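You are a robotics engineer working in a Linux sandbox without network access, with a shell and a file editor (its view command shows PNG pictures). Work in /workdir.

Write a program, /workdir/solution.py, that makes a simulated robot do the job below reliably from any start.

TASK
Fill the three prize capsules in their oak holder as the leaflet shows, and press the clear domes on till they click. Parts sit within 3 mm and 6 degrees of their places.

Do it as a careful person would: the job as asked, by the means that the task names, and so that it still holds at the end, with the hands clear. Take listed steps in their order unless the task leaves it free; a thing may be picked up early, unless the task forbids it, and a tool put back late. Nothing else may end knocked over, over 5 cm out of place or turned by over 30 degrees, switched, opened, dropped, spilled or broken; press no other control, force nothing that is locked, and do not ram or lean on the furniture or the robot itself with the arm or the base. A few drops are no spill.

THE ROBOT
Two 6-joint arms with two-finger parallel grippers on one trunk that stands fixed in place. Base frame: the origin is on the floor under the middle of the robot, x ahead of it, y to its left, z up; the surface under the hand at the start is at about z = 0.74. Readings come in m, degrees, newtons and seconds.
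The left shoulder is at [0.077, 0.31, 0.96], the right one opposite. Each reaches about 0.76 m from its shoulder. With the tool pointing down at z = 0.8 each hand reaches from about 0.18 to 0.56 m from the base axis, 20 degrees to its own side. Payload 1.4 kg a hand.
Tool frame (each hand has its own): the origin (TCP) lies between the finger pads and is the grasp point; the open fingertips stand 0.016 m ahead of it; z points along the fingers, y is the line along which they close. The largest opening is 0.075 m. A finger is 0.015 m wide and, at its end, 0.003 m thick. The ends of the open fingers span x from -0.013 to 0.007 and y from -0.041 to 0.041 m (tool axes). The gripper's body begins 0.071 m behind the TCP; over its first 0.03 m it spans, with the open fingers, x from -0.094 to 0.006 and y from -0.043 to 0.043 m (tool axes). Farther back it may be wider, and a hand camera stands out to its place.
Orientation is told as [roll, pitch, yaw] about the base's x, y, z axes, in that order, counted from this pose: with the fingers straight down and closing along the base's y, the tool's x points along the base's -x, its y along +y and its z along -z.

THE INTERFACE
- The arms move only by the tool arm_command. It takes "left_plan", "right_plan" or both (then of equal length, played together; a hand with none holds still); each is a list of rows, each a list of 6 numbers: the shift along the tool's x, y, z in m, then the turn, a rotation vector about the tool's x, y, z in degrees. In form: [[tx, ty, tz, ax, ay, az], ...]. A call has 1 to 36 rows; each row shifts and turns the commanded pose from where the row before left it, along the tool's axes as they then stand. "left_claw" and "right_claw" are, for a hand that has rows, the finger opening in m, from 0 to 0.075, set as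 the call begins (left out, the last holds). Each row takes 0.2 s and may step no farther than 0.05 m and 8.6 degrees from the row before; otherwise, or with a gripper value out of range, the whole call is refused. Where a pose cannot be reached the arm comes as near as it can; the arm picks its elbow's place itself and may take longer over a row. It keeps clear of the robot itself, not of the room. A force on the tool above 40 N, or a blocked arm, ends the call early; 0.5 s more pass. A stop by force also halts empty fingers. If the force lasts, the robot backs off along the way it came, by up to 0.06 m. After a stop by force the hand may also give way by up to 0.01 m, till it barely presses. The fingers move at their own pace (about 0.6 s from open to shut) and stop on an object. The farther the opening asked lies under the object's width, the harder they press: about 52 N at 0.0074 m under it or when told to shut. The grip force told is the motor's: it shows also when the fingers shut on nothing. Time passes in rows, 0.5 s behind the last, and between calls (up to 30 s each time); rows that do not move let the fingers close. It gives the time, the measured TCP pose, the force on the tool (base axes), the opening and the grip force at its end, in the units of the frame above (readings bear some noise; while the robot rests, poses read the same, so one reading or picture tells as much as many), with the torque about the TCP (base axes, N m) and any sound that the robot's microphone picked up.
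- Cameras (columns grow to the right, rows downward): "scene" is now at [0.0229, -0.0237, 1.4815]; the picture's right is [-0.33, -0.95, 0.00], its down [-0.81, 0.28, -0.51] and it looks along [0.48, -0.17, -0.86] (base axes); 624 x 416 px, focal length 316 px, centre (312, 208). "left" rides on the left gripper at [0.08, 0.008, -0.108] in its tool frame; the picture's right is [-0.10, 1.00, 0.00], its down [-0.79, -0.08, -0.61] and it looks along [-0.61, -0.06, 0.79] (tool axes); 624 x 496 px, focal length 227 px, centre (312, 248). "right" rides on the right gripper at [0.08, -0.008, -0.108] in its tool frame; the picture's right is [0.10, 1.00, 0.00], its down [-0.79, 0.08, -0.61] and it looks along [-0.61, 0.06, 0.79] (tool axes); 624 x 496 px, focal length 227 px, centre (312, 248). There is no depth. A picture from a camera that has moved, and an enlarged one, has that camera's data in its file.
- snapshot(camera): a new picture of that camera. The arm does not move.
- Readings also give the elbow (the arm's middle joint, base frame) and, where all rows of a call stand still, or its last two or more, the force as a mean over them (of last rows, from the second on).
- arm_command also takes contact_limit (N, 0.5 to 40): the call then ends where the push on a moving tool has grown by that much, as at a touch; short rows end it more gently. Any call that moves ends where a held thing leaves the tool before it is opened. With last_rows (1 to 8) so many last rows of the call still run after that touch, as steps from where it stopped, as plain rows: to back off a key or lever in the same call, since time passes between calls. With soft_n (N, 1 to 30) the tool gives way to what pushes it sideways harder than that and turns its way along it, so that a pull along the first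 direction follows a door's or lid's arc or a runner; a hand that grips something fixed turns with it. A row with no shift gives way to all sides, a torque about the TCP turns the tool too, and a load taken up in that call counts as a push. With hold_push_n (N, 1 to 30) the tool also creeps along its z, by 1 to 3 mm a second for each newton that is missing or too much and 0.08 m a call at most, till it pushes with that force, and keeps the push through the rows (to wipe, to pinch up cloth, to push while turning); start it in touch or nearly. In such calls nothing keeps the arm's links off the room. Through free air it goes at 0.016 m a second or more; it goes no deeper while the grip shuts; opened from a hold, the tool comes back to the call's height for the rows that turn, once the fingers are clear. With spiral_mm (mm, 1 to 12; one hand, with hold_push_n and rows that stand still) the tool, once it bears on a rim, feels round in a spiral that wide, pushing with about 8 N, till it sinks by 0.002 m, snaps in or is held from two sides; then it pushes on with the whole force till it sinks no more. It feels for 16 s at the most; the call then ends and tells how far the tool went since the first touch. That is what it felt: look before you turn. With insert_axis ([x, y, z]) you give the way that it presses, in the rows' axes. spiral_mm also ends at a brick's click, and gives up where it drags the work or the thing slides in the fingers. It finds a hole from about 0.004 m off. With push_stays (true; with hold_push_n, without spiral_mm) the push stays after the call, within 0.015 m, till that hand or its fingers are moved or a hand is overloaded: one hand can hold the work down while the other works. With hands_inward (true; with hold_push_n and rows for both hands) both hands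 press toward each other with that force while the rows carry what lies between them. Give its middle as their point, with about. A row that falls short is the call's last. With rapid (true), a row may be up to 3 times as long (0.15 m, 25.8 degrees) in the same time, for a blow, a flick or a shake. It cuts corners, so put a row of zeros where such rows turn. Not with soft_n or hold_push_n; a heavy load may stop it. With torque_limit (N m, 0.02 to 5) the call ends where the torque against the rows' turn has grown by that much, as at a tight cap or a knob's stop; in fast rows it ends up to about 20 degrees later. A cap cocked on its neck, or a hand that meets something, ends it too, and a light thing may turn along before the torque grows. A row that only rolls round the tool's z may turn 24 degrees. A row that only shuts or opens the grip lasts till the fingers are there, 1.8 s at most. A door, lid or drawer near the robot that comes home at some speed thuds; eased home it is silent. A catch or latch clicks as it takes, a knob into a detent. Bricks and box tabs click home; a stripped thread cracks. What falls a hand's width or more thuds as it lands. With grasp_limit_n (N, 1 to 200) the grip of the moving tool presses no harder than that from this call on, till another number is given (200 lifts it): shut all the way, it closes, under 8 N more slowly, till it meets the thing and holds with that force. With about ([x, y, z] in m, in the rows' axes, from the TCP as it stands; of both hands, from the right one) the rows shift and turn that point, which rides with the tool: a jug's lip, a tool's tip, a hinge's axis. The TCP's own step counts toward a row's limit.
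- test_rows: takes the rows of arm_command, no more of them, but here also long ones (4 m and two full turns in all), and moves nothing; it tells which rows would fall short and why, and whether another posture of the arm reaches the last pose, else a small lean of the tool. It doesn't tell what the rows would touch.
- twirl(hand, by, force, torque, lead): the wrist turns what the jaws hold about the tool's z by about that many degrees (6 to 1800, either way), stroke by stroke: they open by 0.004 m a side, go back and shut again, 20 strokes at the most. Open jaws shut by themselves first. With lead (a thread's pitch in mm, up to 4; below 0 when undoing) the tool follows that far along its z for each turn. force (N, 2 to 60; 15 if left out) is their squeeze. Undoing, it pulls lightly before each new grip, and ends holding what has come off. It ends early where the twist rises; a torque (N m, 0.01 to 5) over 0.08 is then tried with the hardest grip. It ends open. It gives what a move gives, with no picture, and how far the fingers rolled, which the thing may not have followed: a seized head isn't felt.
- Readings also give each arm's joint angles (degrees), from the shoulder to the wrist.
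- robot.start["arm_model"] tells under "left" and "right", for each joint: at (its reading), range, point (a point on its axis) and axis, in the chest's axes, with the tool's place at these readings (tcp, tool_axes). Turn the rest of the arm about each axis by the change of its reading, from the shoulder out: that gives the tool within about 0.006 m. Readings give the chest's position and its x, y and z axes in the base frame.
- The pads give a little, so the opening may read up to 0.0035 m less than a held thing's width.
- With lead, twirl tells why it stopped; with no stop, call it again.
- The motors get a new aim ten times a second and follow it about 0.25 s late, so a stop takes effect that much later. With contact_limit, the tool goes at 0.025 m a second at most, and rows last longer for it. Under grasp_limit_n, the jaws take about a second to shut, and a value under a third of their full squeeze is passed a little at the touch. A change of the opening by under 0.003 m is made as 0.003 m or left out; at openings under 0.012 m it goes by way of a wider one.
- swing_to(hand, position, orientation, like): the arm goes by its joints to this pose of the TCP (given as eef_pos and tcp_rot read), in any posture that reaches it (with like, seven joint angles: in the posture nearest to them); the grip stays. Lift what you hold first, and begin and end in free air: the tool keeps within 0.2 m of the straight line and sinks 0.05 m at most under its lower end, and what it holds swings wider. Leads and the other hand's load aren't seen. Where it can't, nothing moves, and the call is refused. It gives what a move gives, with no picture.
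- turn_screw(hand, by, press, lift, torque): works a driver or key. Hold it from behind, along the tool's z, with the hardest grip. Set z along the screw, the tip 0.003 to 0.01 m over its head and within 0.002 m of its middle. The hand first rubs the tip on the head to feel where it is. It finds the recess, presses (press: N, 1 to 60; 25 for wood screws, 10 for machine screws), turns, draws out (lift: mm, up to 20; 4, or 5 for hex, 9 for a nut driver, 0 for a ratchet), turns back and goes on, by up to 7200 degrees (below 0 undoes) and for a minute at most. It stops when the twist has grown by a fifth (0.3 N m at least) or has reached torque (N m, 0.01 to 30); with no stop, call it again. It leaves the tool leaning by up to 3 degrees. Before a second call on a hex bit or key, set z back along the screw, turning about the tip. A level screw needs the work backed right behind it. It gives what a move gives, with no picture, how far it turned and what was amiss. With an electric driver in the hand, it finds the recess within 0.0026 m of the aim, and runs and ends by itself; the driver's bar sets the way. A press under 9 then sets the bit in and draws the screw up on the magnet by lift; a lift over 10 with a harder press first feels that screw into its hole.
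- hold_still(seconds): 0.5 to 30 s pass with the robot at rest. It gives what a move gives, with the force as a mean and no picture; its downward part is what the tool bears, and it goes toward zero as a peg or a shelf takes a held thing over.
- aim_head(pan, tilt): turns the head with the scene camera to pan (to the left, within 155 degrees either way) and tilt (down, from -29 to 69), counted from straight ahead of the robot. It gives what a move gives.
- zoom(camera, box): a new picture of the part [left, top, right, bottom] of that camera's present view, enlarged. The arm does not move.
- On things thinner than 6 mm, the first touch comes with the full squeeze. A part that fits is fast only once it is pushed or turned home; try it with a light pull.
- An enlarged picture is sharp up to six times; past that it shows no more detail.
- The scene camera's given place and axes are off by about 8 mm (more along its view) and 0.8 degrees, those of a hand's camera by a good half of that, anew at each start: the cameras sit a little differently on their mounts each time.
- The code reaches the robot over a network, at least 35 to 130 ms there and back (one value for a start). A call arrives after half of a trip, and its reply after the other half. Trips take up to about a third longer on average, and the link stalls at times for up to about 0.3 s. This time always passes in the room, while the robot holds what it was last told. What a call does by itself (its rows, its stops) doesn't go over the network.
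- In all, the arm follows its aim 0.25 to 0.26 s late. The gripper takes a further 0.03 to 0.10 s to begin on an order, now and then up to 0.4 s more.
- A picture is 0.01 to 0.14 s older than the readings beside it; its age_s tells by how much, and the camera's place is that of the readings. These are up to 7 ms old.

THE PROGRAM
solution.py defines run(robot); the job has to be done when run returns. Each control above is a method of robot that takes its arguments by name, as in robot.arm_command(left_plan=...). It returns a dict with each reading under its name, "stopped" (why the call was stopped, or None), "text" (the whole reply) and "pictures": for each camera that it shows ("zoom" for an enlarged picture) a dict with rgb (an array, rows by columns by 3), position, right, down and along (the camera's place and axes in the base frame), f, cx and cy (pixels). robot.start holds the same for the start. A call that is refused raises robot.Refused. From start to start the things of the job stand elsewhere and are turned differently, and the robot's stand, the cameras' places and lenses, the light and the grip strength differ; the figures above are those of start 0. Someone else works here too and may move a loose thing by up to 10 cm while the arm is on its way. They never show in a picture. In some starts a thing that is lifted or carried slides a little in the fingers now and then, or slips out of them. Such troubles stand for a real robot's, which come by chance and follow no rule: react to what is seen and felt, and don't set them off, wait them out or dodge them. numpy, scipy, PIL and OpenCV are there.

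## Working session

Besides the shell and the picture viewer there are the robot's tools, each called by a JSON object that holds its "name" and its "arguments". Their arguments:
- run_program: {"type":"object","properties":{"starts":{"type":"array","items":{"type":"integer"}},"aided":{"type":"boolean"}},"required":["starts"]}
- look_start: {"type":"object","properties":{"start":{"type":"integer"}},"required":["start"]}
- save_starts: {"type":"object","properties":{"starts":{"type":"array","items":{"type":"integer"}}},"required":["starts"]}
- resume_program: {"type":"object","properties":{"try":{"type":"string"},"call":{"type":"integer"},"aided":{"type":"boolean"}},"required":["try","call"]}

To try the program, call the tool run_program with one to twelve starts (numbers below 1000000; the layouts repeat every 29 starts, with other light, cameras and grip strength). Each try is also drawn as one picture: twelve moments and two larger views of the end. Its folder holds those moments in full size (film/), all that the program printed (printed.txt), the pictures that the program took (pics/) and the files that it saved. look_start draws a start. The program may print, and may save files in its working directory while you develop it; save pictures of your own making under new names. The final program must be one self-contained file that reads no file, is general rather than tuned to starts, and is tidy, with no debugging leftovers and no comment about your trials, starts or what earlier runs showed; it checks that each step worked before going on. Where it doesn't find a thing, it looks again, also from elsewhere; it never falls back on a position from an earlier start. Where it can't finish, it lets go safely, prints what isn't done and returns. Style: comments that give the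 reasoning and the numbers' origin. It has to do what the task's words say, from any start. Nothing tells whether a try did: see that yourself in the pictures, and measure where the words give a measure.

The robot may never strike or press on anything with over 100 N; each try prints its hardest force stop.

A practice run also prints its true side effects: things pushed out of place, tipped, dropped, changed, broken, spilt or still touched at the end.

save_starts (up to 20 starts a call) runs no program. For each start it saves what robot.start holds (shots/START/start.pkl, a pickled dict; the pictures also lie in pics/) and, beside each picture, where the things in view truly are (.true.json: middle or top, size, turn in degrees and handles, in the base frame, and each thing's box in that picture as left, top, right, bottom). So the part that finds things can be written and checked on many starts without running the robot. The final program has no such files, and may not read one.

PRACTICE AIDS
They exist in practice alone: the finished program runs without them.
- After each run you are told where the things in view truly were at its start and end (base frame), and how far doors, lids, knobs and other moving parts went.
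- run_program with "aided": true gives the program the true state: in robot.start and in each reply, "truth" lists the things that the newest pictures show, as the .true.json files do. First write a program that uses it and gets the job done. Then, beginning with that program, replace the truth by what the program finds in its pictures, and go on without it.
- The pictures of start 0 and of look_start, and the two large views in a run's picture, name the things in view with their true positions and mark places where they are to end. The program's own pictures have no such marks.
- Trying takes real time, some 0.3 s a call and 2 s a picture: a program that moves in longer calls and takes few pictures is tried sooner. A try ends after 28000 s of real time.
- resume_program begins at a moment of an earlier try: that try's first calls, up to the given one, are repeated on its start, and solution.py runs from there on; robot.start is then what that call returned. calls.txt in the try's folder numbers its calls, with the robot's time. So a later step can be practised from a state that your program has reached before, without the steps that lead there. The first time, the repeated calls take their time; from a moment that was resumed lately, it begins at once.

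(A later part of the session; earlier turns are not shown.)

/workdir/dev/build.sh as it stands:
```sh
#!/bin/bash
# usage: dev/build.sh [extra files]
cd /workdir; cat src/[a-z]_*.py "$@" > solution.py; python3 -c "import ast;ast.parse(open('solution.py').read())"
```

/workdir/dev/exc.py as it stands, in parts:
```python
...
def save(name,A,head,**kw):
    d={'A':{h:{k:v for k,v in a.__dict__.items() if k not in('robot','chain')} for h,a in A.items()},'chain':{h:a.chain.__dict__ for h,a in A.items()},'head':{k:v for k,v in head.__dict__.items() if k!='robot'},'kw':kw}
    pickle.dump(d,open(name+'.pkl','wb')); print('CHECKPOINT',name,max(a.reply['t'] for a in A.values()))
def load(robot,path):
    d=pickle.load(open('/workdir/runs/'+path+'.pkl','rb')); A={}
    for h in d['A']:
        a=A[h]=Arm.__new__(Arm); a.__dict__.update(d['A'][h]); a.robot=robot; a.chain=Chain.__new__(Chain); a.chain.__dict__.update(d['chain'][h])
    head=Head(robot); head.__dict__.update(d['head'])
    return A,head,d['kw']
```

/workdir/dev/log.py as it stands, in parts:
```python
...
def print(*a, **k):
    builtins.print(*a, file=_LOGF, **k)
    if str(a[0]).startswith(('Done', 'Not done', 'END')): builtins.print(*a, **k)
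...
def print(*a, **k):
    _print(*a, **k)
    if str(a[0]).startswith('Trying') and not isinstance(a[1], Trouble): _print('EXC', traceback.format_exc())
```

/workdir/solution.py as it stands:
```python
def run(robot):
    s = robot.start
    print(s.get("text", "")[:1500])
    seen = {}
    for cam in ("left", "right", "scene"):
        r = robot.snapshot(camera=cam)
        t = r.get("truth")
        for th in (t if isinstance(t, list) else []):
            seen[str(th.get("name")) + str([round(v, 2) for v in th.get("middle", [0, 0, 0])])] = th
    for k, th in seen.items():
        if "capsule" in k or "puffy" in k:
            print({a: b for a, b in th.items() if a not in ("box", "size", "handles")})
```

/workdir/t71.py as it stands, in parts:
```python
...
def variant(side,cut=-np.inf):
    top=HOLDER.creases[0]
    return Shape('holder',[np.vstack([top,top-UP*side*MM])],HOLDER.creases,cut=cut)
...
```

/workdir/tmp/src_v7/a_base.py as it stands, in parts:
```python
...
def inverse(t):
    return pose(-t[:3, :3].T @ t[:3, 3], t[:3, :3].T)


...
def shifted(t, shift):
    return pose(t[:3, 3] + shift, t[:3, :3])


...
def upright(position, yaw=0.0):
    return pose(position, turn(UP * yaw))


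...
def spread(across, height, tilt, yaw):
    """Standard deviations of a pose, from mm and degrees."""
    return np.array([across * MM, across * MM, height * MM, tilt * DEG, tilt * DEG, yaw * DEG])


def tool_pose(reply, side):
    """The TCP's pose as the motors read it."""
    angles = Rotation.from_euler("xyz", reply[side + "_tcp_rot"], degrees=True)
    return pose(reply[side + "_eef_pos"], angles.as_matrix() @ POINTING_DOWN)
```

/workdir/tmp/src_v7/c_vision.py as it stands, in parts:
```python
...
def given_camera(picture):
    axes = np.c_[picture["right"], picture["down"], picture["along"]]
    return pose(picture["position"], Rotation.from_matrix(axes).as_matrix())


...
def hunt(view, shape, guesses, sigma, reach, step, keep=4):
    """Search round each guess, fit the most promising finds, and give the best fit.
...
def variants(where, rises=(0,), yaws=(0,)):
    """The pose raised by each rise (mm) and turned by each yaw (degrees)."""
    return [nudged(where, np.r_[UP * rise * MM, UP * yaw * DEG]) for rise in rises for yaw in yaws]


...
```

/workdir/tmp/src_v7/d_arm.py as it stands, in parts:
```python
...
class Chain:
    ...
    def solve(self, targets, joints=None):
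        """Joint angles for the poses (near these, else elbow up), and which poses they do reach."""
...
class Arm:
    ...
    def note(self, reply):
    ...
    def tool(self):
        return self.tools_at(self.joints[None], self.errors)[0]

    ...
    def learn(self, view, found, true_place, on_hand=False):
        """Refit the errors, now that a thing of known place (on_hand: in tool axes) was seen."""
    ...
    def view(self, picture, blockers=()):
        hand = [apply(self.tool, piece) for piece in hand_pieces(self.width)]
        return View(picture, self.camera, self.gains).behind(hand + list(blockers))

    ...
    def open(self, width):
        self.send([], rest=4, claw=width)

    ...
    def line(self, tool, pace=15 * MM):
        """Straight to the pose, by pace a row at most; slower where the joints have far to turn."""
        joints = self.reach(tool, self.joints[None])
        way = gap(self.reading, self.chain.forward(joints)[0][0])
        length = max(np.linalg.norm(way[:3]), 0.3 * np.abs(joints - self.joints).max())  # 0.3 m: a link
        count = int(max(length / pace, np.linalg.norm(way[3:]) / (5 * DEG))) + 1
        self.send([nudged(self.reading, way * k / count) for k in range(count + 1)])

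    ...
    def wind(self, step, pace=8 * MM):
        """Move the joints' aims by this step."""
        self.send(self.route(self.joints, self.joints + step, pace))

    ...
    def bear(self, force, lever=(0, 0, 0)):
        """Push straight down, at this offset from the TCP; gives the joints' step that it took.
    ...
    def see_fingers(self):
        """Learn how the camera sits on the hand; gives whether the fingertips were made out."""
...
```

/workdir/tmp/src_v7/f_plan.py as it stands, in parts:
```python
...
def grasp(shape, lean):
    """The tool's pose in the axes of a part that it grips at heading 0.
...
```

```bash
cd /workdir && cat src/a_base.py | sed -n 18,107p; cat src/f_plan.py; ls runs/070_start136/pics | grep png | head -40 | tr '\n' ' '
```

```text
MM = 0.001
DEG = np.pi / 180
UP = np.array([0.0, 0.0, 1.0])
POINTING_DOWN = np.diag([-1.0, 1.0, -1.0])  # the tool's axes at zero roll, pitch and yaw
TABLE = 0.74  # height of the table top, from the task

# The leaflet, from left to right as one faces the holder's label: cup colour and its charm.
# It shows each charm in the middle of its cup, with the loop pointing away from the label.
LEAFLET = (("pink", "star"), ("green", "heart"), ("blue", "flower"))

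# Sizes of the holder and the parts, measured in enlarged pictures.
HOLDER_HALF = (36.3 * MM, 125.3 * MM)
HOLDER_HEIGHT = 20 * MM
HOLE_PITCH, HOLE_RADIUS, HOLE_DEPTH = 75 * MM, 18.3 * MM, 9 * MM
CUP_HEIGHT, CUP_SHOULDER, CUP_FLOOR, CUP_MOUTH = 28 * MM, 22 * MM, 3 * MM, 18 * MM
SEAT = HOLDER_HEIGHT - HOLE_DEPTH  # a cup's foot in its hole, above the table


class Trouble(Exception):
    """A step didn't work; the job looks at the table again and retries."""


# ---------------------------------------------------------------- poses (4 x 4 matrices)

def turn(vector):
    """Rotation matrix of a rotation vector."""
    return cv2.Rodrigues(np.asarray(vector, float))[0]


def turn_of(matrix):
    return Rotation.from_matrix(matrix).as_rotvec()


def pose(position=(0, 0, 0), rotation=np.eye(3)):
    result = np.eye(4)
    result[:3, :3], result[:3, 3] = rotation, position
    return result


def inverse(t):
    return pose(-t[:3, :3].T @ t[:3, 3], t[:3, :3].T)


def apply(t, points):
    return np.asarray(points) @ t[:3, :3].T + t[:3, 3]


def nudged(t, step):
    """The pose shifted by step[:3] and turned about its own origin by step[3:] (world axes)."""
    return pose(t[:3, 3] + step[:3], turn(step[3:]) @ t[:3, :3])


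def shifted(t, shift):
    return pose(t[:3, 3] + shift, t[:3, :3])


def gap(start, end):
    """The step that nudges one pose into another."""
    return np.r_[end[:3, 3] - start[:3, 3], turn_of(end[:3, :3] @ start[:3, :3].T)]


def upright(position, yaw=0.0):
    return pose(position, turn(UP * yaw))


def yaw_of(t):
    return np.arctan2(t[1, 0], t[0, 0])


def wrap(angle):
    return (angle + np.pi) % (2 * np.pi) - np.pi


def apart(a, b):
    """Horizontal distance of two poses."""
    return np.linalg.norm(a[:2, 3] - b[:2, 3])


def spread(across, height, tilt, yaw):
    """Standard deviations of a pose, from mm and degrees."""
    return np.array([across * MM, across * MM, height * MM, tilt * DEG, tilt * DEG, yaw * DEG])


def tool_pose(reply, side):
    """The TCP's pose as the motors read it."""
    angles = Rotation.from_euler("xyz", reply[side + "_tcp_rot"], degrees=True)
    return pose(reply[side + "_eef_pos"], angles.as_matrix() @ POINTING_DOWN)


# ---------------------------------------------------------------- grasps

# tip: height of the fingertips over the part's foot; touch: of the middle of the gripped wall.
# A cup is gripped by its band, with the tips 4 mm above the holder when it is in its hole.
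# The forces hold these parts of a few grams firmly and squash them by about a millimetre.
Grip = namedtuple("Grip", "tip touch spare force")
GRIPS = {DOME: Grip(3 * MM, 8 * MM, 14 * MM, 25),
         **{cup: Grip(13 * MM, 18 * MM, 14 * MM, 25) for cup in CUPS.values()},
         **{charm: Grip(3 * MM, 7 * MM, 14 * MM, 14) for charm in CHARMS.values()},
         UPTURNED[DOME]: Grip(16 * MM, 22 * MM, 14 * MM, 25),
         **{UPTURNED[cup]: Grip(5 * MM, 10 * MM, 14 * MM, 25) for cup in CUPS.values()}}
LEANS = np.arange(8, 49, 4) * DEG  # a lean lengthens the reach; past 50 degrees the camera nears the table
TIP = np.array([6, 0, 16.5]) * MM  # the corner of the shut fingers that is lowest when they lean
HOVER = 35 * MM  # this far above its grasp, the hand clears the part and sees it well


def grasp(shape, lean):
    """The tool's pose in the axes of a part that it grips at heading 0.

    The fingers are wedges of 42 degrees; the part's axis goes through the wedge's middle.
    """
    axes, grip = hand_axes(0, lean), GRIPS[shape]
    near, far = np.array([[6, 0, 16.5], [-5, 0, 16.5]]) * MM @ axes.T  # the tip's two corners
    z = grip.tip - min(near[2], far[2])
    front = far[0] + (grip.touch - z - far[2]) * np.tan(42 * DEG - lean)
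    back = near[0] - (grip.touch - z - near[2]) * np.tan(lean)
    return pose([-(front + back) / 2, 0, z], axes)


def width_across(shape, headings):
    """How wide the part is between fingers at these headings (in its own axes)."""
    return np.ptp(shape.points[:, :2] @ np.array([-np.sin(headings), np.cos(headings)]), axis=0)


def hold_at(shape, heading, lean):
    """The tool's pose in the axes of a part that it grips at this heading, midway between its sides."""
    facing = upright([0, 0, 0], heading)
    across = shape.points @ facing[:3, 1]
    return facing @ shifted(grasp(shape, lean), [0, (across.min() + across.max()) / 2, 0])


def hand_points(opening):
    """Points all over the hand, in tool axes, and how much room each needs besides."""
    fingers = [(1 - share) * piece[:4] + share * piece[4:] for side in (1, -1)
               for piece in finger(side, opening)[:3] for share in (0, 0.5)]
    fingers = np.vstack(fingers + [(cut[:2] + cut[2:]) / 2 for cut in fingers])
    body = np.array([[x, y, z] for x in (-94, -45, 6) for y in (-45, 0, 45) for z in (-65, -100)]) * MM
    stalk, camera = np.array([[[30, 0, -119], [60, 0, -119]], [[89, 9, -119], [89, -9, -119]]]) * MM
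    parts = (fingers, body, stalk, camera)
    return np.vstack(parts), np.repeat([0, 6 * MM, 10 * MM, 18 * MM], [len(part) for part in parts])


def hand_clearance(room, tools, opening, load=np.zeros((0, 3))):
    """For each pose, how near the hand and its load (points in tool axes) come to anything."""
    points, needs = hand_points(opening)
    points = np.vstack([points, load]) @ tools[:, :3, :3].transpose(0, 2, 1) + tools[:, None, :3, 3]
    return (room.clearance(points) - np.r_[needs, np.zeros(len(load))]).min(1)


def awkwardness(arm, room, tools, opening):
    """A cost for each of these poses of the hand, which also has to get there from 6 cm above.

    A cost of 1 is what 12 degrees to a joint's stop, or 3 mm to the next thing, is worth.
    """
    ease = arm.ease(np.vstack([tools, tools + pose(UP * 0.06) - np.eye(4)])).reshape(2, -1).min(0)
    clearance = hand_clearance(room, tools, opening) / MM
    cost = (12 * DEG / ease) ** 2 + 9 / np.maximum(clearance, 0.7) ** 2 + 10 * np.maximum(0.7 - clearance, 0)
    # The arm is calibrated round a lean of 20 degrees and a straight wrist.
    lean, twist = np.arccos(-tools[:, 2, 2].clip(-1, 1)), wrap(heading_of(tools) - arm.chain.azimuth(tools))
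    cost += ((lean - 20 * DEG) / (16 * DEG)) ** 2 + (twist / (80 * DEG)) ** 2
    for blocked in arm.blocked:  # what was in the way may not show, so the next try comes from another side
        shift, swing = tools[:, :3, 3] - blocked[:3, 3], tools[:, :3, :3] - blocked[:3, :3]
        cost += 2 * np.exp(-(shift ** 2).sum(1) / (30 * MM) ** 2 - (swing ** 2).sum((1, 2)) / 2 / (25 * DEG) ** 2)
    return np.where(ease > 2 * DEG, cost, np.inf)


def holding_costs(arm, room, shape, where, headings, opening):
    """The cost of each lean (rows) and heading (columns) of the hand with the part at this place."""
    tools = np.array([where @ hold_at(shape, heading - yaw_of(where), lean) for lean in LEANS for heading in headings])
    return awkwardness(arm, room.without(where), tools, opening).reshape(len(LEANS), len(headings))


def easiest_pose(arms, room, point, offset, leans, opening):
    """The arm and tool pose that most easily bring the offset (in tool axes) onto the point."""
    axes = [hand_axes(heading * DEG, lean * DEG) for heading in range(-180, 180, 10) for lean in leans]
    tools = np.array([pose(point - rotation @ offset, rotation) for rotation in axes])
    costs = np.array([awkwardness(arm, room, tools, opening) + arm.parked for arm in arms])
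    if costs.min() > 40:
        raise Trouble("no hand gets there")
    side, best = np.unravel_index(costs.argmin(), costs.shape)
    return arms[side], tools[best]


# One way to take a part and put it down: hold is the tool's pose in the part's axes, goal the
# part's pose where it is put.
Plan = namedtuple("Plan", "cost arm hold opening goal")


def plan_with(arm, room, thing, goal):
    """The least awkward way for this arm to take the thing to the goal; the lean stays the same."""
    shape, where = thing
    fan = np.arange(-110, 111, 10) * DEG
    taking, putting = arm.chain.azimuth(where) + fan, arm.chain.azimuth(goal) + fan
    extra = 0
    if shape in CHARMS.values():
        # Flat pads turn a charm till it lies with its narrow way between them.
        ways = np.arange(0, 360, 2) * DEG
        widths = width_across(shape, ways)
        steady = ways[(widths <= np.roll(widths, 1)) & (widths < np.roll(widths, -1))]
        taking = yaw_of(where) + steady
        # What is left of the turn has to be made up by turning the cup.
        extra = np.abs(wrap(putting - steady[:, None] - yaw_of(goal))) / (40 * DEG)
        extra = extra + (width_across(shape, steady)[:, None] - widths.min()) / (3 * MM)
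    widths = width_across(shape, taking - yaw_of(where))
    opening = widths.max() + GRIPS[shape].spare
    costs = (holding_costs(arm, room, shape, where, taking, opening)[:, :, None] + extra
             + holding_costs(arm, room, shape, goal, putting, opening - 4 * MM)[:, None, :])
    lean, take, put = np.unravel_index(costs.argmin(), costs.shape)
    heading = taking[take] - yaw_of(where)
    return Plan(costs.min(), arm, hold_at(shape, heading, LEANS[lean]),
                widths[take] + GRIPS[shape].spare, upright(goal[:3, 3], putting[put] - heading))


def best_plan(arms, room, thing, goal):
    return min((plan_with(arm, room, thing, goal) for arm in arms), key=lambda plan: plan.cost)


def turning_plan(arms, room, thing, angle):
    """The least awkward way to turn a cup where it stands, and by how much of the angle."""
    angle = np.clip(angle, -75 * DEG, 75 * DEG)
    opening, plans = 2 * thing.shape.radius + GRIPS[thing.shape].spare - 4 * MM, []
    for arm in arms:
        fan = arm.chain.azimuth(thing.where) + np.arange(-80, 81, 10) * DEG - angle / 2
        costs = np.max([holding_costs(arm, room, *thing, fan + angle * share, opening) for share in (0, 0.5, 1)], 0)
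        lean, first = np.unravel_index(costs.argmin(), costs.shape)
        hold = hold_at(thing.shape, fan[first] - yaw_of(thing.where), LEANS[lean])
        plans.append(Plan(costs.min(), arm, hold, opening, thing.where))
    plan = min(plans, key=lambda plan: plan.cost)
    return (plan, angle) if plan.cost < 6 or abs(angle) < 20 * DEG else turning_plan(arms, room, thing, 0.6 * angle)


def meeting_poses(giver, given, taker, shape):
    """The part's pose in the air at which the taker gets it most easily, and the taker's hold.

    given is the giver's hold. The hands come from opposite ends, with their fingers crosswise.
    """
    lying = turn([np.sign(taker.chain.points[0, 1]) * -90 * DEG, 0, 0])  # with its top toward the taker
    # A draw is the part's shift and turn, and the taker's lean; that one's sign tells its side.
    span, best = np.array([0.08, 0.12, 0.05, 60 * DEG, np.pi, 60 * DEG, 24 * DEG]), np.zeros((1, 7))
    random = np.random.default_rng(0)
    for share in (1, 0.3, 0.15, 0.07):  # ever nearer to the best so far
        draws = np.clip(random.choice(best, 1000) + random.uniform(-span, span, (1000, 7)) * share, -span, span)
        places = np.array([pose(draw[:3] + [0.38, 0, TABLE + 0.25],
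                                turn(draw[3:6] * [1, 0, 1]) @ lying @ turn(UP * draw[4])) for draw in draws])
        holds = np.array([hold_at(shape, heading_of(given) + np.sign(lean) * 90 * DEG, 16 * DEG + abs(lean))
                          for lean in draws[:, 6]])
        ease = np.min([giver.ease(places @ given), taker.ease(places @ holds),
                       taker.ease(places @ pose(UP * 2 * HOVER) @ holds)], 0)
        best = draws[np.argsort(-ease)[:20]]
    return places[ease.argmax()], holds[ease.argmax()]


def free_spot(arms, room):
    """A place on the table with room all round, which these arms reach well."""
    spots = np.array([[x, y, TABLE] for x in np.arange(0.3, 0.46, 0.01) for y in np.arange(-0.4, 0.41, 0.01)])
    bases = np.array([arm.chain.points[0, :2] for arm in arms])
    stretch = np.abs(np.linalg.norm(spots[:, None, :2] - bases, axis=2) - 0.42).max(1)
    return upright(spots[(np.minimum(room.clearance(spots), 0.07) - 0.3 * stretch).argmax()], yaw_of(room.holder))


def travel(arm, room, tool, opening, load=np.zeros((0, 3))):
    """Up and back as far as need be, across, and on to the pose.

    On the move the arm is up to a centimetre off its path; twice that is kept clear.
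    """
    here, options = arm.tool, []
    for radius, height in product((1, 0.55, 0.45), np.arange(min(here[2, 3], tool[2, 3]), TABLE + 0.25, 0.01)):
        corners = np.array([here, arm.tucked(here, height, radius), arm.tucked(tool, height, radius), tool])
        joints, reached = arm.joints_for(corners)
        legs = [arm.tools_at(np.linspace(*leg), arm.errors) for leg in zip(joints, joints[1:], (5, 25, 5))]
        way = np.vstack(legs)
        needed = np.minimum(np.min([[apart(end, step) for step in way] for end in (here, tool)], 0) / 3, 20 * MM)
        lacking = np.r_[needed - hand_clearance(room, way, opening, load), height - 15 * MM - legs[1][:, 2, 3]]
        options.append((np.maximum(lacking, 0).sum() + (not reached.all()), corners))
        if options[-1][0] == 0:
            break
    _, leaving, arriving, _ = min(options, key=lambda option: option[0])[1]
    if np.abs(leaving - here).max() > 2 * MM:
        arm.line(leaving)
    arm.sweep(arriving, **({"pace": 25 * MM} if len(load) else {"claw": opening}))
    if np.abs(arriving - tool).max() > 2 * MM:
        arm.line(tool)


000_left.png 000_right.png 000_scene.png 006_scene.png 007_zoom.png 008_zoom.png 009_zoom.png 013_zoom.png 015_zoom.png 019_zoom.png 023_zoom.png 027_zoom.png 030_zoom.png 033_zoom.png 034_zoom.png 039_zoom.png 041_zoom.png 045_zoom.png 049_zoom.png 052_zoom.png 056_zoom.png 060_zoom.png 061_zoom.png 062_zoom.png 063_zoom.png 065_zoom.png 066_zoom.png 067_zoom.png 068_zoom.png 072_zoom.png 085_zoom.png 086_zoom.png 088_zoom.png 100_zoom.png 101_zoom.png 102_zoom.png 103_zoom.png 107_zoom.png 120_zoom.png 121_zoom.png 
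```

```bash
cd /workdir && export OMP_NUM_THREADS=1 OPENBLAS_NUM_THREADS=1 && grep -n "def given_camera" -A8 src/*.py; grep -n "def enlarged" -A22 src/*.py; grep -n "class View" -A30 src/c_vision.py; cat > dev/t90.py <<'E'
exec(open('/workdir/dev/util.py').read())
start=pickle.load(open('/workdir/shots/136/start.pkl','rb'))
class R: pass
r=R(); r.start=start
arm=Arm(r,'left')
holder=upright([0.46,0.12,TABLE],0)
def pic(n):
    p=json.load(open(f'/workdir/runs/070_start136/pics/{n:03d}_zoom.json')); p['rgb']=np.array(Image.open(f'/workdir/runs/070_start136/pics/{n:03d}_zoom.png').convert('RGB')); return p
def at(p):
    arm.reading=given_camera(p)@inverse(arm.mount); arm.joints=arm.chain.solve(arm.reading[None])[0][0]
p=pic(13); at(p); arm.picture=lambda *a,**k:p
print(arm.see_fingers())
for i,n in enumerate((15,19,23,27,30,466,470,496,509,531,553,557,589)):
    p=pic(n); at(p); view=arm.view(p)
    doubt, step = (10 * MM, 2 * MM) if i else (40 * MM, 4 * MM)
    guesses = variants(holder, (-5, 0, 5)) if i else variants(holder, range(-32, 33, 8), range(-6, 7, 3))
    f=hunt(view,HOLDER,guesses,spread(30,30,6,6),doubt,step,keep=10) if i<5 else hunt(view, HOLDER, variants(holder, (-2, 0, 2)), spread(3, 2, 0.5, 0.7), 4 * MM, 1 * MM)
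    print(n,np.degrees(arm.joints),round(f.support,2),gap(holder,f.where)/U)
    if f.support>.7: arm.learn(view,f,holder)
np.save('/workdir/tmp/err136.npy',arm.errors); print(arm.errors/arm.EXPECTED)
arm.reading=tool_pose({'left_eef_pos':[0.4553, 0.1146, 0.7975],'left_tcp_rot':[-0.9, -22.5, -22.3]},'left'); arm.joints=arm.chain.solve(arm.reading[None])[0][0]
print(arm.tool[:3,3]*1000, Rotation.from_matrix(arm.tool[:3,:3]@POINTING_DOWN).as_euler('xyz',degrees=True))
for l in (16,20,24): print(l,(arm.tool@inverse(grasp(DOME,l*DEG)))[:3,3]*1000)
E
python3 dev/t90.py
```

```text
src/c_vision.py:3:def given_camera(picture):
src/c_vision.py-4-    axes = np.c_[picture["right"], picture["down"], picture["along"]]
src/c_vision.py-5-    return pose(picture["position"], Rotation.from_matrix(axes).as_matrix())
src/c_vision.py-6-
src/c_vision.py-7-
src/c_vision.py-8-def enlarged(robot, name, camera, focal, centre, points):
src/c_vision.py-9-    """A picture of that camera which just holds the points, enlarged six times at the most."""
src/c_vision.py-10-    local = apply(inverse(camera), points)
src/c_vision.py-11-    pixels = np.clip(centre + focal * local[:, :2] / np.maximum(local[:, 2:], 5 * MM), 0, 2 * centre)
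src/c_vision.py:8:def enlarged(robot, name, camera, focal, centre, points):
src/c_vision.py-9-    """A picture of that camera which just holds the points, enlarged six times at the most."""
src/c_vision.py-10-    local = apply(inverse(camera), points)
src/c_vision.py-11-    pixels = np.clip(centre + focal * local[:, :2] / np.maximum(local[:, 2:], 5 * MM), 0, 2 * centre)
src/c_vision.py-12-    low, high = pixels.min(0), pixels.max(0)
src/c_vision.py-13-    half = centre * np.clip(((high - low) / 2 / centre).max(), 1 / 6, 1)
src/c_vision.py-14-    middle = np.clip((low + high) / 2, half, 2 * centre - half)
src/c_vision.py-15-    box = [float(value) for value in (*(middle - half), *(middle + half))]
src/c_vision.py-16-    return robot.zoom(camera=name, box=box)["pictures"]["zoom"]
src/c_vision.py-17-
src/c_vision.py-18-
src/c_vision.py-19-def around(shape, where, margin):
src/c_vision.py-20-    """Corners of a box that holds the thing with a margin."""
src/c_vision.py-21-    low, high = shape.points.min(0) - margin, shape.points.max(0) + margin
src/c_vision.py-22-    return apply(where, np.stack(np.meshgrid(*zip(low, high)), -1).reshape(-1, 3))
src/c_vision.py-23-
src/c_vision.py-24-
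src/c_vision.py-25-def white_balance(picture):
src/c_vision.py-26-    """Gains that make the table, which fills most of the picture, grey."""
src/c_vision.py-27-    table = np.median(picture["rgb"].reshape(-1, 3), 0)
src/c_vision.py-28-    return table.mean() / table
src/c_vision.py-29-
src/c_vision.py-30-
44:class View:
45-    """A picture with the best known pose of its camera; gains take out its colour cast."""
46-
47-    def __init__(self, picture, camera, gains=(1, 1, 1)):
48-        self.rgb = picture["rgb"].astype(np.float32) * np.float32(gains)
49-        self.focal, self.centre = picture["f"], np.array([picture["cx"], picture["cy"]])
50-        self.size = np.array(self.rgb.shape[1::-1])
51-        self.camera = camera
52-        smooth = cv2.GaussianBlur(self.rgb, (0, 0), 0.8)
53-        self.tone = np.sqrt(smooth + 8)  # the root lets edges in shadow count as well
54-        red, green, blue = cv2.split(smooth)
55-        a, b = red - (green + blue) / 2, (green - blue) * 0.866
56-        self.hue = np.degrees(np.arctan2(b, a))  # glare adds white, which leaves the hue alone
57-        self.chroma = np.hypot(a, b) / (smooth.max(2) + 20)
58-        self.grains, self.colours = {}, {}
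59-        self.blockers, self.faces = [], []
60-
61-    def behind(self, blockers):
62-        """The same view, knowing that these convex pieces hide what lies behind them."""
63-        view = copy.copy(self)
64-        view.blockers = [piece for piece in blockers if self.overlaps(piece)]
65-        view.faces = [faces_of(piece) for piece in view.blockers]
66-        return view
67-
68-    def seen_from(self, frame):
69-        """The same view, told in the axes of that frame."""
70-        view = copy.copy(self)
71-        view.camera = inverse(frame) @ self.camera
72-        return view.behind([apply(inverse(frame), piece) for piece in self.blockers])
73-
74-    def overlaps(self, piece):
True
15 [ 27.4   22.73  94.05  48.67 100.03  34.35] 0.95 [ 9.18 -9.47  3.84 -1.76 -3.18  2.48]
19 [ 15.67  -7.14 128.88  22.32  82.87  -9.32] 1.0 [ 1.66 -1.18  0.6  -0.48  0.2  -0.03]
23 [23.62 43.82 60.83 68.7  91.76 29.74] 0.98 [ 0.23 -1.21 -0.04 -0.13  0.07 -0.06]
27 [ 37.77   2.09 131.73  20.74 115.12  47.2 ] 0.99 [-0.64  0.44  0.22  0.28  0.01  0.1 ]
30 [ 48.55  16.88 105.41  36.03 120.09  58.68] 0.99 [ 0.27 -0.27 -0.45  0.04  0.12  0.13]
466 [14.34 42.92 77.56 40.88 90.88  5.87] 0.55 [-0.82  2.29  2.42  0.12  0.06 -0.01]
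470 [ 15.09  28.25 105.89  23.68  90.14   2.55] 0.58 [-0.28 -0.14  0.61 -0.1   0.08 -0.2 ]
496 [14.25 42.91 78.06 40.39 90.98  5.48] 0.57 [ 0.1  -0.04  0.16 -0.2   0.22 -0.15]
509 [24.11 49.55 66.12 45.86 90.97  5.6 ] 0.53 [ 0.61 -0.02  0.08 -0.64  0.09 -0.32]
531 [ 26.12  26.38 108.89  14.57  94.96  12.25] 0.59 [ 1.31  1.86  0.39 -0.22 -0.1   0.03]
553 [24.15 49.51 66.04 45.56 91.05  5.38] 0.47 [ 0.6  -1.95  0.5   0.7  -0.3   0.36]
557 [24.74 32.94 98.13 27.05 90.04  2.9 ] 0.51 [ 0.29 -0.96  0.21 -0.36 -0.07 -0.31]
589 [24.16 49.47 65.8  46.25 90.78  5.61] 0.43 [ 0.48 -1.74  0.17  0.46 -0.19  0.19]
[ 0.79 -0.01  0.4   0.44  0.02  0.04 -0.05  0.05 -0.05  1.2  -0.15 -1.26  0.   -0.08 -0.44 -0.48 -0.44 -0.01  0.45  0.45  0.11  0.56  0.78 -0.1 ]
[455.24 121.8  795.47] [  0.04 -19.69 -24.94]
16 [459.91 119.64 775.25]
20 [459.24 119.96 774.89]
24 [458.57 120.26 774.62]
```

```bash
cd /workdir && cat > dev/ex23.py <<'E'


def run(robot):
    import pickle, types
    first = pickle.load(open('/workdir/shots/136/start.pkl', 'rb'))
    arm = Arm(types.SimpleNamespace(start=first), 'left')
    arm.robot, arm.errors, arm.shut = robot, np.load('/workdir/tmp/err136.npy'), True
    arm.note(robot.start)
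    def tell(tag):
        t = robot.snapshot(camera='left')['truth']
        t = [(x['name'][-10:], [round(1000 * v) for v in x['centre']], x['yaw'], x['tilt']) for x in t if abs(x['centre'][1] - .12) < .01 and abs(x['centre'][0] - .46) < .01]
        print(tag, np.round(arm.tool[:3, 3] * 1000, 1), np.round(arm.force, 1), arm.clicked, t)
    point = np.array([0.4595, 0.120, TABLE + SEAT + CUP_SHOULDER])
    tell('start')
    exec(open('/workdir/tmp/variant.py').read(), dict(globals(), **locals()))
E
cat > tmp/variant.py <<'E'
lever, wound = point - arm.tool[:3, 3], np.zeros(6)
for force in (6, 12, 16, 19, 22, 25, 28, 32):
    if not arm.clicked:
        wound += arm.bear(force, lever); tell(force)
arm.wind(-0.9 * wound, 15 * MM); tell('unwound')
arm.open(0.053); tell('open')
E
dev/build.sh dev/ex23.py
```

```text
(no output)
```

{"name": "resume_program", "arguments": {"try": "070_start136", "call": 520, "aided": true}}

```text
start 136: the program ran to its end; ended at 928 s after 15 calls; force stops 0; side effects: none; picture: runs/073_start136/film.png
truly, at the start (base frame, m): capsule cup middle [0.471, 0.274, 0.754], turned 102.0 degrees; puffy star charm middle [0.56, 0.185, 0.746], turned -26.0 degrees; capsule cup middle [0.391, 0.23, 0.754], turned -76.0 degrees; puffy heart charm middle [0.512, 0.331, 0.746], turned -80.0 degrees; capsule cup middle [0.371, 0.064, 0.754], turned -58.0 degrees; puffy flower charm middle [0.62, 0.348, 0.746], turned -141.0 degrees; capsule dome middle [0.546, -0.019, 0.754], turned -56.0 degrees; capsule dome middle [0.55, -0.14, 0.754], turned 110.0 degrees; capsule dome middle [0.627, 0.199, 0.754], turned -61.0 degrees; dispenser tube middle [0.505, 0.495, 0.781], turned -90.0 degrees; gumball bead middle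 [0.425, 0.545, 0.764], turned -90.0 degrees; puffy butterfly charm middle [0.551, 0.09, 0.746], turned -78.0 degrees; gumball bead middle [0.425, 0.595, 0.764], turned -90.0 degrees; bead rest middle [0.425, 0.595, 0.747], turned -90.0 degrees; dispenser lid middle [0.505, 0.57, 0.746], turned -90.0 degrees; gumball bead middle [0.425, 0.645, 0.764], turned -90.0 degrees
truly, at the end (base frame, m): capsule cup middle [0.461, 0.194, 0.765], turned 151.0 degrees; puffy star charm middle [0.462, 0.194, 0.76], turned -91.0 degrees; capsule cup middle [0.459, 0.12, 0.765], turned -93.0 degrees; puffy heart charm middle [0.459, 0.12, 0.76], turned -87.0 degrees; capsule cup middle [0.459, 0.045, 0.765], turned -47.0 degrees; capsule dome middle [0.459, 0.12, 0.787], turned -37.0 degrees; capsule dome middle [0.55, -0.14, 0.754], turned 110.0 degrees; capsule dome middle [0.461, 0.194, 0.787], turned -76.0 degrees; puffy butterfly charm middle [0.551, 0.09, 0.746], turned -78.0 degrees; capsule leaflet middle [0.793, 0.186, 0.873], turned -92.0 degrees
start [455.2 121.8 795.5] [-0.  -0.1 -0.1] False [('apsule cup', [460, 119, 765], -94.0, 0), ('eart charm', [459, 120, 760], -89.0, 0), ('psule dome', [460, 119, 789], -37.0, 0)]
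6 [454.  122.8 794.1] [ 0.4 -0.2  2.6] False [('apsule cup', [459, 119, 765], -92.0, 0), ('eart charm', [459, 120, 760], -87.0, 0), ('psule dome', [459, 119, 788], -37.0, 0)]
12 [453.2 122.4 792.2] [ 0.7  0.  11.7] False [('apsule cup', [459, 119, 765], -92.0, 0), ('eart charm', [459, 120, 760], -87.0, 0), ('psule dome', [459, 119, 788], -37.0, 0)]
16 [453.2 122.9 791.7] [-0.7  0.1 12.7] False [('apsule cup', [459, 119, 765], -92.0, 0), ('eart charm', [459, 120, 760], -87.0, 0), ('psule dome', [459, 119, 788], -37.0, 0)]
19 [452.6 122.3 790.3] [-0.1  0.5 18.3] False [('apsule cup', [459, 119, 765], -92.0, 0), ('eart charm', [459, 120, 760], -87.0, 0), ('psule dome', [459, 119, 788], -37.0, 0)]
22 [451.9 123.5 788.6] [-0.2  0.  20.5] True [('apsule cup', [459, 119, 765], -92.0, 0), ('eart charm', [459, 120, 760], -87.0, 0), ('psule dome', [459, 119, 787], -37.0, 0)]
unwound [455.5 122.6 793.9] [-1.   0.1 -0.1] True [('apsule cup', [460, 120, 765], -92.0, 1), ('eart charm', [459, 120, 760], -87.0, 1), ('psule dome', [460, 119, 787], -37.0, 1)]
open [455.5 122.6 793.9] [-0.4  0.1 -0.2] True [('apsule cup', [459, 120, 765], -93.0, 0), ('eart charm', [459, 120, 760], -87.0, 0), ('psule dome', [459, 120, 787], -37.0, 0)]
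```

```bash
cd /workdir && tail -16 runs/073_start136/calls.txt | tr '\n' ';'; cat > tmp/variant.py <<'E'
lever, wound = point - arm.tool[:3, 3], np.zeros(6)
for force in (6, 12, 24, 28, 32):
    if not arm.clicked:
        wound += arm.bear(force, lever); tell(force)
arm.wind(-0.9 * wound, 15 * MM); tell('unwound')
arm.open(0.053); tell('open')
E
```

```text
520 913.4 s arm_command;521 913.5 s snapshot;522 915.7 s arm_command;523 915.7 s snapshot;524 918.1 s arm_command;525 918.1 s snapshot;526 919.7 s arm_command;527 919.8 s snapshot;528 921.9 s arm_command;529 922.0 s snapshot;530 923.8 s arm_command;531 923.8 s snapshot;532 927.0 s arm_command;533 927.0 s snapshot;534 928.4 s arm_command;535 928.5 s snapshot;
```

{"name": "resume_program", "arguments": {"try": "070_start136", "call": 520, "aided": true}}

```text
start 136: the program ran to its end; ended at 927 s after 11 calls; force stops 0; side effects: none; picture: runs/074_start136/film.png
truly, at the start (base frame, m): capsule cup middle [0.471, 0.274, 0.754], turned 102.0 degrees; puffy star charm middle [0.56, 0.185, 0.746], turned -26.0 degrees; capsule cup middle [0.391, 0.23, 0.754], turned -76.0 degrees; puffy heart charm middle [0.512, 0.331, 0.746], turned -80.0 degrees; capsule cup middle [0.371, 0.064, 0.754], turned -58.0 degrees; puffy flower charm middle [0.62, 0.348, 0.746], turned -141.0 degrees; capsule dome middle [0.546, -0.019, 0.754], turned -56.0 degrees; capsule dome middle [0.55, -0.14, 0.754], turned 110.0 degrees; capsule dome middle [0.627, 0.199, 0.754], turned -61.0 degrees; dispenser tube middle [0.505, 0.495, 0.781], turned -90.0 degrees; gumball bead middle [0.425, 0.545, 0.764], turned -90.0 degrees; puffy butterfly charm middle [0.551, 0.09, 0.746], turned -78.0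 degrees; gumball bead middle [0.425, 0.595, 0.764], turned -90.0 degrees; bead rest middle [0.425, 0.595, 0.747], turned -90.0 degrees; dispenser lid middle [0.505, 0.57, 0.746], turned -90.0 degrees; gumball bead middle [0.425, 0.645, 0.764], turned -90.0 degrees
truly, at the end (base frame, m): capsule cup middle [0.461, 0.194, 0.765], turned 151.0 degrees; puffy star charm middle [0.462, 0.194, 0.76], turned -91.0 degrees; capsule cup middle [0.46, 0.119, 0.765], turned -92.0 degrees; puffy heart charm middle [0.46, 0.12, 0.76], turned -87.0 degrees; capsule cup middle [0.459, 0.045, 0.765], turned -47.0 degrees; capsule dome middle [0.46, 0.119, 0.787], turned -37.0 degrees; capsule dome middle [0.55, -0.14, 0.754], turned 110.0 degrees; capsule dome middle [0.461, 0.194, 0.787], turned -76.0 degrees; puffy butterfly charm middle [0.551, 0.09, 0.746], turned -78.0 degrees; capsule leaflet middle [0.793, 0.186, 0.873], turned -92.0 degrees
start [455.2 121.8 795.5] [-0.  -0.1 -0.1] False [('apsule cup', [460, 119, 765], -94.0, 0), ('eart charm', [459, 120, 760], -89.0, 0), ('psule dome', [460, 119, 789], -37.0, 0)]
6 [453.9 122.5 794. ] [ 0.5 -0.2  3.4] False [('apsule cup', [459, 119, 765], -92.0, 0), ('eart charm', [459, 120, 760], -87.0, 0), ('psule dome', [459, 119, 788], -37.0, 0)]
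12 [453.  122.4 792.4] [-0.4  0.4  9. ] False [('apsule cup', [459, 119, 765], -92.0, 0), ('eart charm', [459, 120, 760], -87.0, 0), ('psule dome', [459, 119, 788], -37.0, 0)]
24 [450.9 124.3 788.5] [ 0.6 -0.3 19.7] True [('apsule cup', [459, 119, 765], -92.0, 0), ('eart charm', [458, 120, 760], -87.0, 0), ('psule dome', [459, 119, 787], -37.0, 0)]
unwound [455.8 121.5 793.6] [-0.5  0.1  1.2] True [('apsule cup', [460, 119, 765], -92.0, 1), ('eart charm', [460, 120, 760], -87.0, 1), ('psule dome', [461, 119, 787], -37.0, 1)]
open [455.8 122.  792.8] [-0.3  0.1  0.2] True [('apsule cup', [460, 119, 765], -92.0, 0), ('eart charm', [460, 120, 760], -87.0, 0), ('psule dome', [460, 119, 787], -37.0, 0)]
```

```bash
cd /workdir && cat > tmp/variant.py <<'E'
print(robot.start['text'][:400])
arm.open(0.053); tell('open')
arm.line(shifted(arm.tool, UP * HOVER), pace=10 * MM); tell('up')
E
```

```text
(no output)
```

{"name": "resume_program", "arguments": {"try": "070_start136", "call": 526, "aided": true}}

```text
start 136: the program ran to its end; ended at 930 s after 5 calls; force stops 0; side effects: none; picture: runs/075_start136/film.png
truly, at the start (base frame, m): capsule cup middle [0.471, 0.274, 0.754], turned 102.0 degrees; puffy star charm middle [0.56, 0.185, 0.746], turned -26.0 degrees; capsule cup middle [0.391, 0.23, 0.754], turned -76.0 degrees; puffy heart charm middle [0.512, 0.331, 0.746], turned -80.0 degrees; capsule cup middle [0.371, 0.064, 0.754], turned -58.0 degrees; puffy flower charm middle [0.62, 0.348, 0.746], turned -141.0 degrees; capsule dome middle [0.546, -0.019, 0.754], turned -56.0 degrees; capsule dome middle [0.55, -0.14, 0.754], turned 110.0 degrees; capsule dome middle [0.627, 0.199, 0.754], turned -61.0 degrees; dispenser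 tube middle [0.505, 0.495, 0.781], turned -90.0 degrees; gumball bead middle [0.425, 0.545, 0.764], turned -90.0 degrees; puffy butterfly charm middle [0.551, 0.09, 0.746], turned -78.0 degrees; gumball bead middle [0.425, 0.595, 0.764], turned -90.0 degrees; bead rest middle [0.425, 0.595, 0.747], turned -90.0 degrees; dispenser lid middle [0.505, 0.57, 0.746], turned -90.0 degrees; gumball bead middle [0.425, 0.645, 0.764], turned -90.0 degrees
truly, at the end (base frame, m): capsule cup middle [0.461, 0.194, 0.765], turned 151.0 degrees; puffy star charm middle [0.462, 0.194, 0.76], turned -91.0 degrees; capsule cup middle [0.459, 0.12, 0.765], turned -93.0 degrees; puffy heart charm middle [0.456, 0.12, 0.76], turned -88.0 degrees; capsule cup middle [0.459, 0.045, 0.765], turned -47.0 degrees; puffy flower charm middle [0.46, 0.046, 0.76], turned -90.0 degrees; capsule dome middle [0.459, 0.12, 0.787], turned -37.0 degrees; capsule dome middle [0.55, -0.14, 0.754], turned 110.0 degrees; capsule dome middle [0.461, 0.194, 0.787], turned -76.0 degrees; puffy butterfly charm middle [0.551, 0.09, 0.746], turned -78.0 degrees; capsule leaflet middle [0.793, 0.186, 0.873], turned -92.0 degrees
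start [454.5 122.7 796.1] [-1.   0.3 -0.1] False [('apsule cup', [459, 120, 768], -93.0, 0), ('eart charm', [459, 120, 763], -87.0, 0), ('psule dome', [459, 119, 790], -37.0, 0)]
t: 926.6
left_eef_pos: [0.4546, 0.1155, 0.7981]
left_tcp_rot: [-0.8, -22.2, -22.3]
left_force: [-0.9, 0.6, -0.2]
left_mean force: [-0.96, 0.32, -0.09]
left_wrist_torque: [-0.02, -0.02, -0.02]
left_grip_width: 0.0426
left_finger_force: 32.4
left_joint angles: [24.9, 35.7, 0.0, 101.0, 21.1, 90.1, 2.4]
left_elbow: [0.218, 0.2268, 1.174]
right_eef_pos: [0.2155, -0.5143, 1.0003]
right_tcp_rot: [0.6, 4.
open [454.6 122.8 796.1] [-0.5  0.1  0.2] False [('apsule cup', [459, 120, 765], -93.0, 0), ('eart charm', [456, 120, 760], -88.0, 0), ('psule dome', [459, 120, 787], -37.0, 0)]
up [453.  123.  822.8] [ 0.   0.2 -0.5] False [('apsule cup', [459, 120, 765], -93.0, 0), ('eart charm', [456, 120, 760], -88.0, 0), ('psule dome', [459, 120, 787], -37.0, 0)]
```

```bash
cd /workdir && cat > tmp/variant.py <<'E'
lever = point - arm.tool[:3, 3]
for force in (8, 3, 3):
    arm.bear(force, lever); tell(force)
arm.open(0.053); tell('open')
arm.line(shifted(arm.tool, UP * HOVER), pace=10 * MM); tell('up')
E
```

```text
(no output)
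```

{"name": "resume_program", "arguments": {"try": "070_start136", "call": 525, "aided": true}}

```text
start 136: the program ran to its end; ended at 934 s after 11 calls; force stops 0; side effects: none; picture: runs/076_start136/film.png
truly, at the start (base frame, m): capsule cup middle [0.471, 0.274, 0.754], turned 102.0 degrees; puffy star charm middle [0.56, 0.185, 0.746], turned -26.0 degrees; capsule cup middle [0.391, 0.23, 0.754], turned -76.0 degrees; puffy heart charm middle [0.512, 0.331, 0.746], turned -80.0 degrees; capsule cup middle [0.371, 0.064, 0.754], turned -58.0 degrees; puffy flower charm middle [0.62, 0.348, 0.746], turned -141.0 degrees; capsule dome middle [0.546, -0.019, 0.754], turned -56.0 degrees; capsule dome middle [0.55, -0.14, 0.754], turned 110.0 degrees; capsule dome middle [0.627, 0.199, 0.754], turned -61.0 degrees; dispenser tube middle [0.505, 0.495, 0.781], turned -90.0 degrees; gumball bead middle [0.425, 0.545, 0.764], turned -90.0 degrees; puffy butterfly charm middle [0.551, 0.09, 0.746], turned -78.0 degrees; gumball bead middle [0.425, 0.595, 0.764], turned -90.0 degrees; bead rest middle [0.425, 0.595, 0.747], turned -90.0 degrees; dispenser lid middle [0.505, 0.57, 0.746], turned -90.0 degrees; gumball bead middle [0.425, 0.645, 0.764], turned -90.0 degrees
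truly, at the end (base frame, m): capsule cup middle [0.461, 0.194, 0.765], turned 151.0 degrees; puffy star charm middle [0.462, 0.194, 0.76], turned -91.0 degrees; capsule cup middle [0.459, 0.119, 0.765], turned -93.0 degrees; puffy heart charm middle [0.459, 0.12, 0.76], turned -87.0 degrees; capsule cup middle [0.459, 0.045, 0.765], turned -47.0 degrees; puffy flower charm middle [0.46, 0.046, 0.76], turned -90.0 degrees; capsule dome middle [0.459, 0.119, 0.787], turned -37.0 degrees; capsule dome middle [0.55, -0.14, 0.754], turned 110.0 degrees; capsule dome middle [0.461, 0.194, 0.787], turned -76.0 degrees; puffy butterfly charm middle [0.551, 0.09, 0.746], turned -78.0 degrees; capsule leaflet middle [0.793, 0.186, 0.873], turned -92.0 degrees
start [451.3 123.9 788.6] [-0.1 -0.1 18.8] True [('apsule cup', [459, 119, 765], -93.0, 0), ('eart charm', [459, 120, 760], -87.0, 0), ('psule dome', [459, 119, 787], -37.0, 0)]
8 [453.4 121.8 790.8] [-0.8  0.4 11. ] True [('apsule cup', [459, 119, 765], -93.0, 0), ('eart charm', [459, 120, 760], -87.0, 0), ('psule dome', [459, 119, 787], -37.0, 0)]
3 [454.3 121.7 792.1] [-0.4  0.3  4.6] True [('apsule cup', [459, 119, 765], -93.0, 0), ('eart charm', [459, 120, 760], -87.0, 0), ('psule dome', [459, 119, 787], -37.0, 0)]
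3 [454.4 121.7 792.4] [-0.3  0.4  4.7] True [('apsule cup', [459, 119, 765], -93.0, 0), ('eart charm', [459, 120, 760], -87.0, 0), ('psule dome', [459, 119, 787], -37.0, 0)]
open [451.  123.3 786.8] [-0.3 -0.   0.8] True [('apsule cup', [459, 119, 765], -93.0, 0), ('eart charm', [459, 120, 760], -87.0, 0), ('psule dome', [459, 119, 787], -37.0, 0)]
up [441.5 127.8 810.6] [-0.5 -0.1 -0.5] True [('apsule cup', [459, 119, 765], -93.0, 0), ('eart charm', [459, 120, 760], -87.0, 0), ('psule dome', [459, 119, 787], -37.0, 0)]
```

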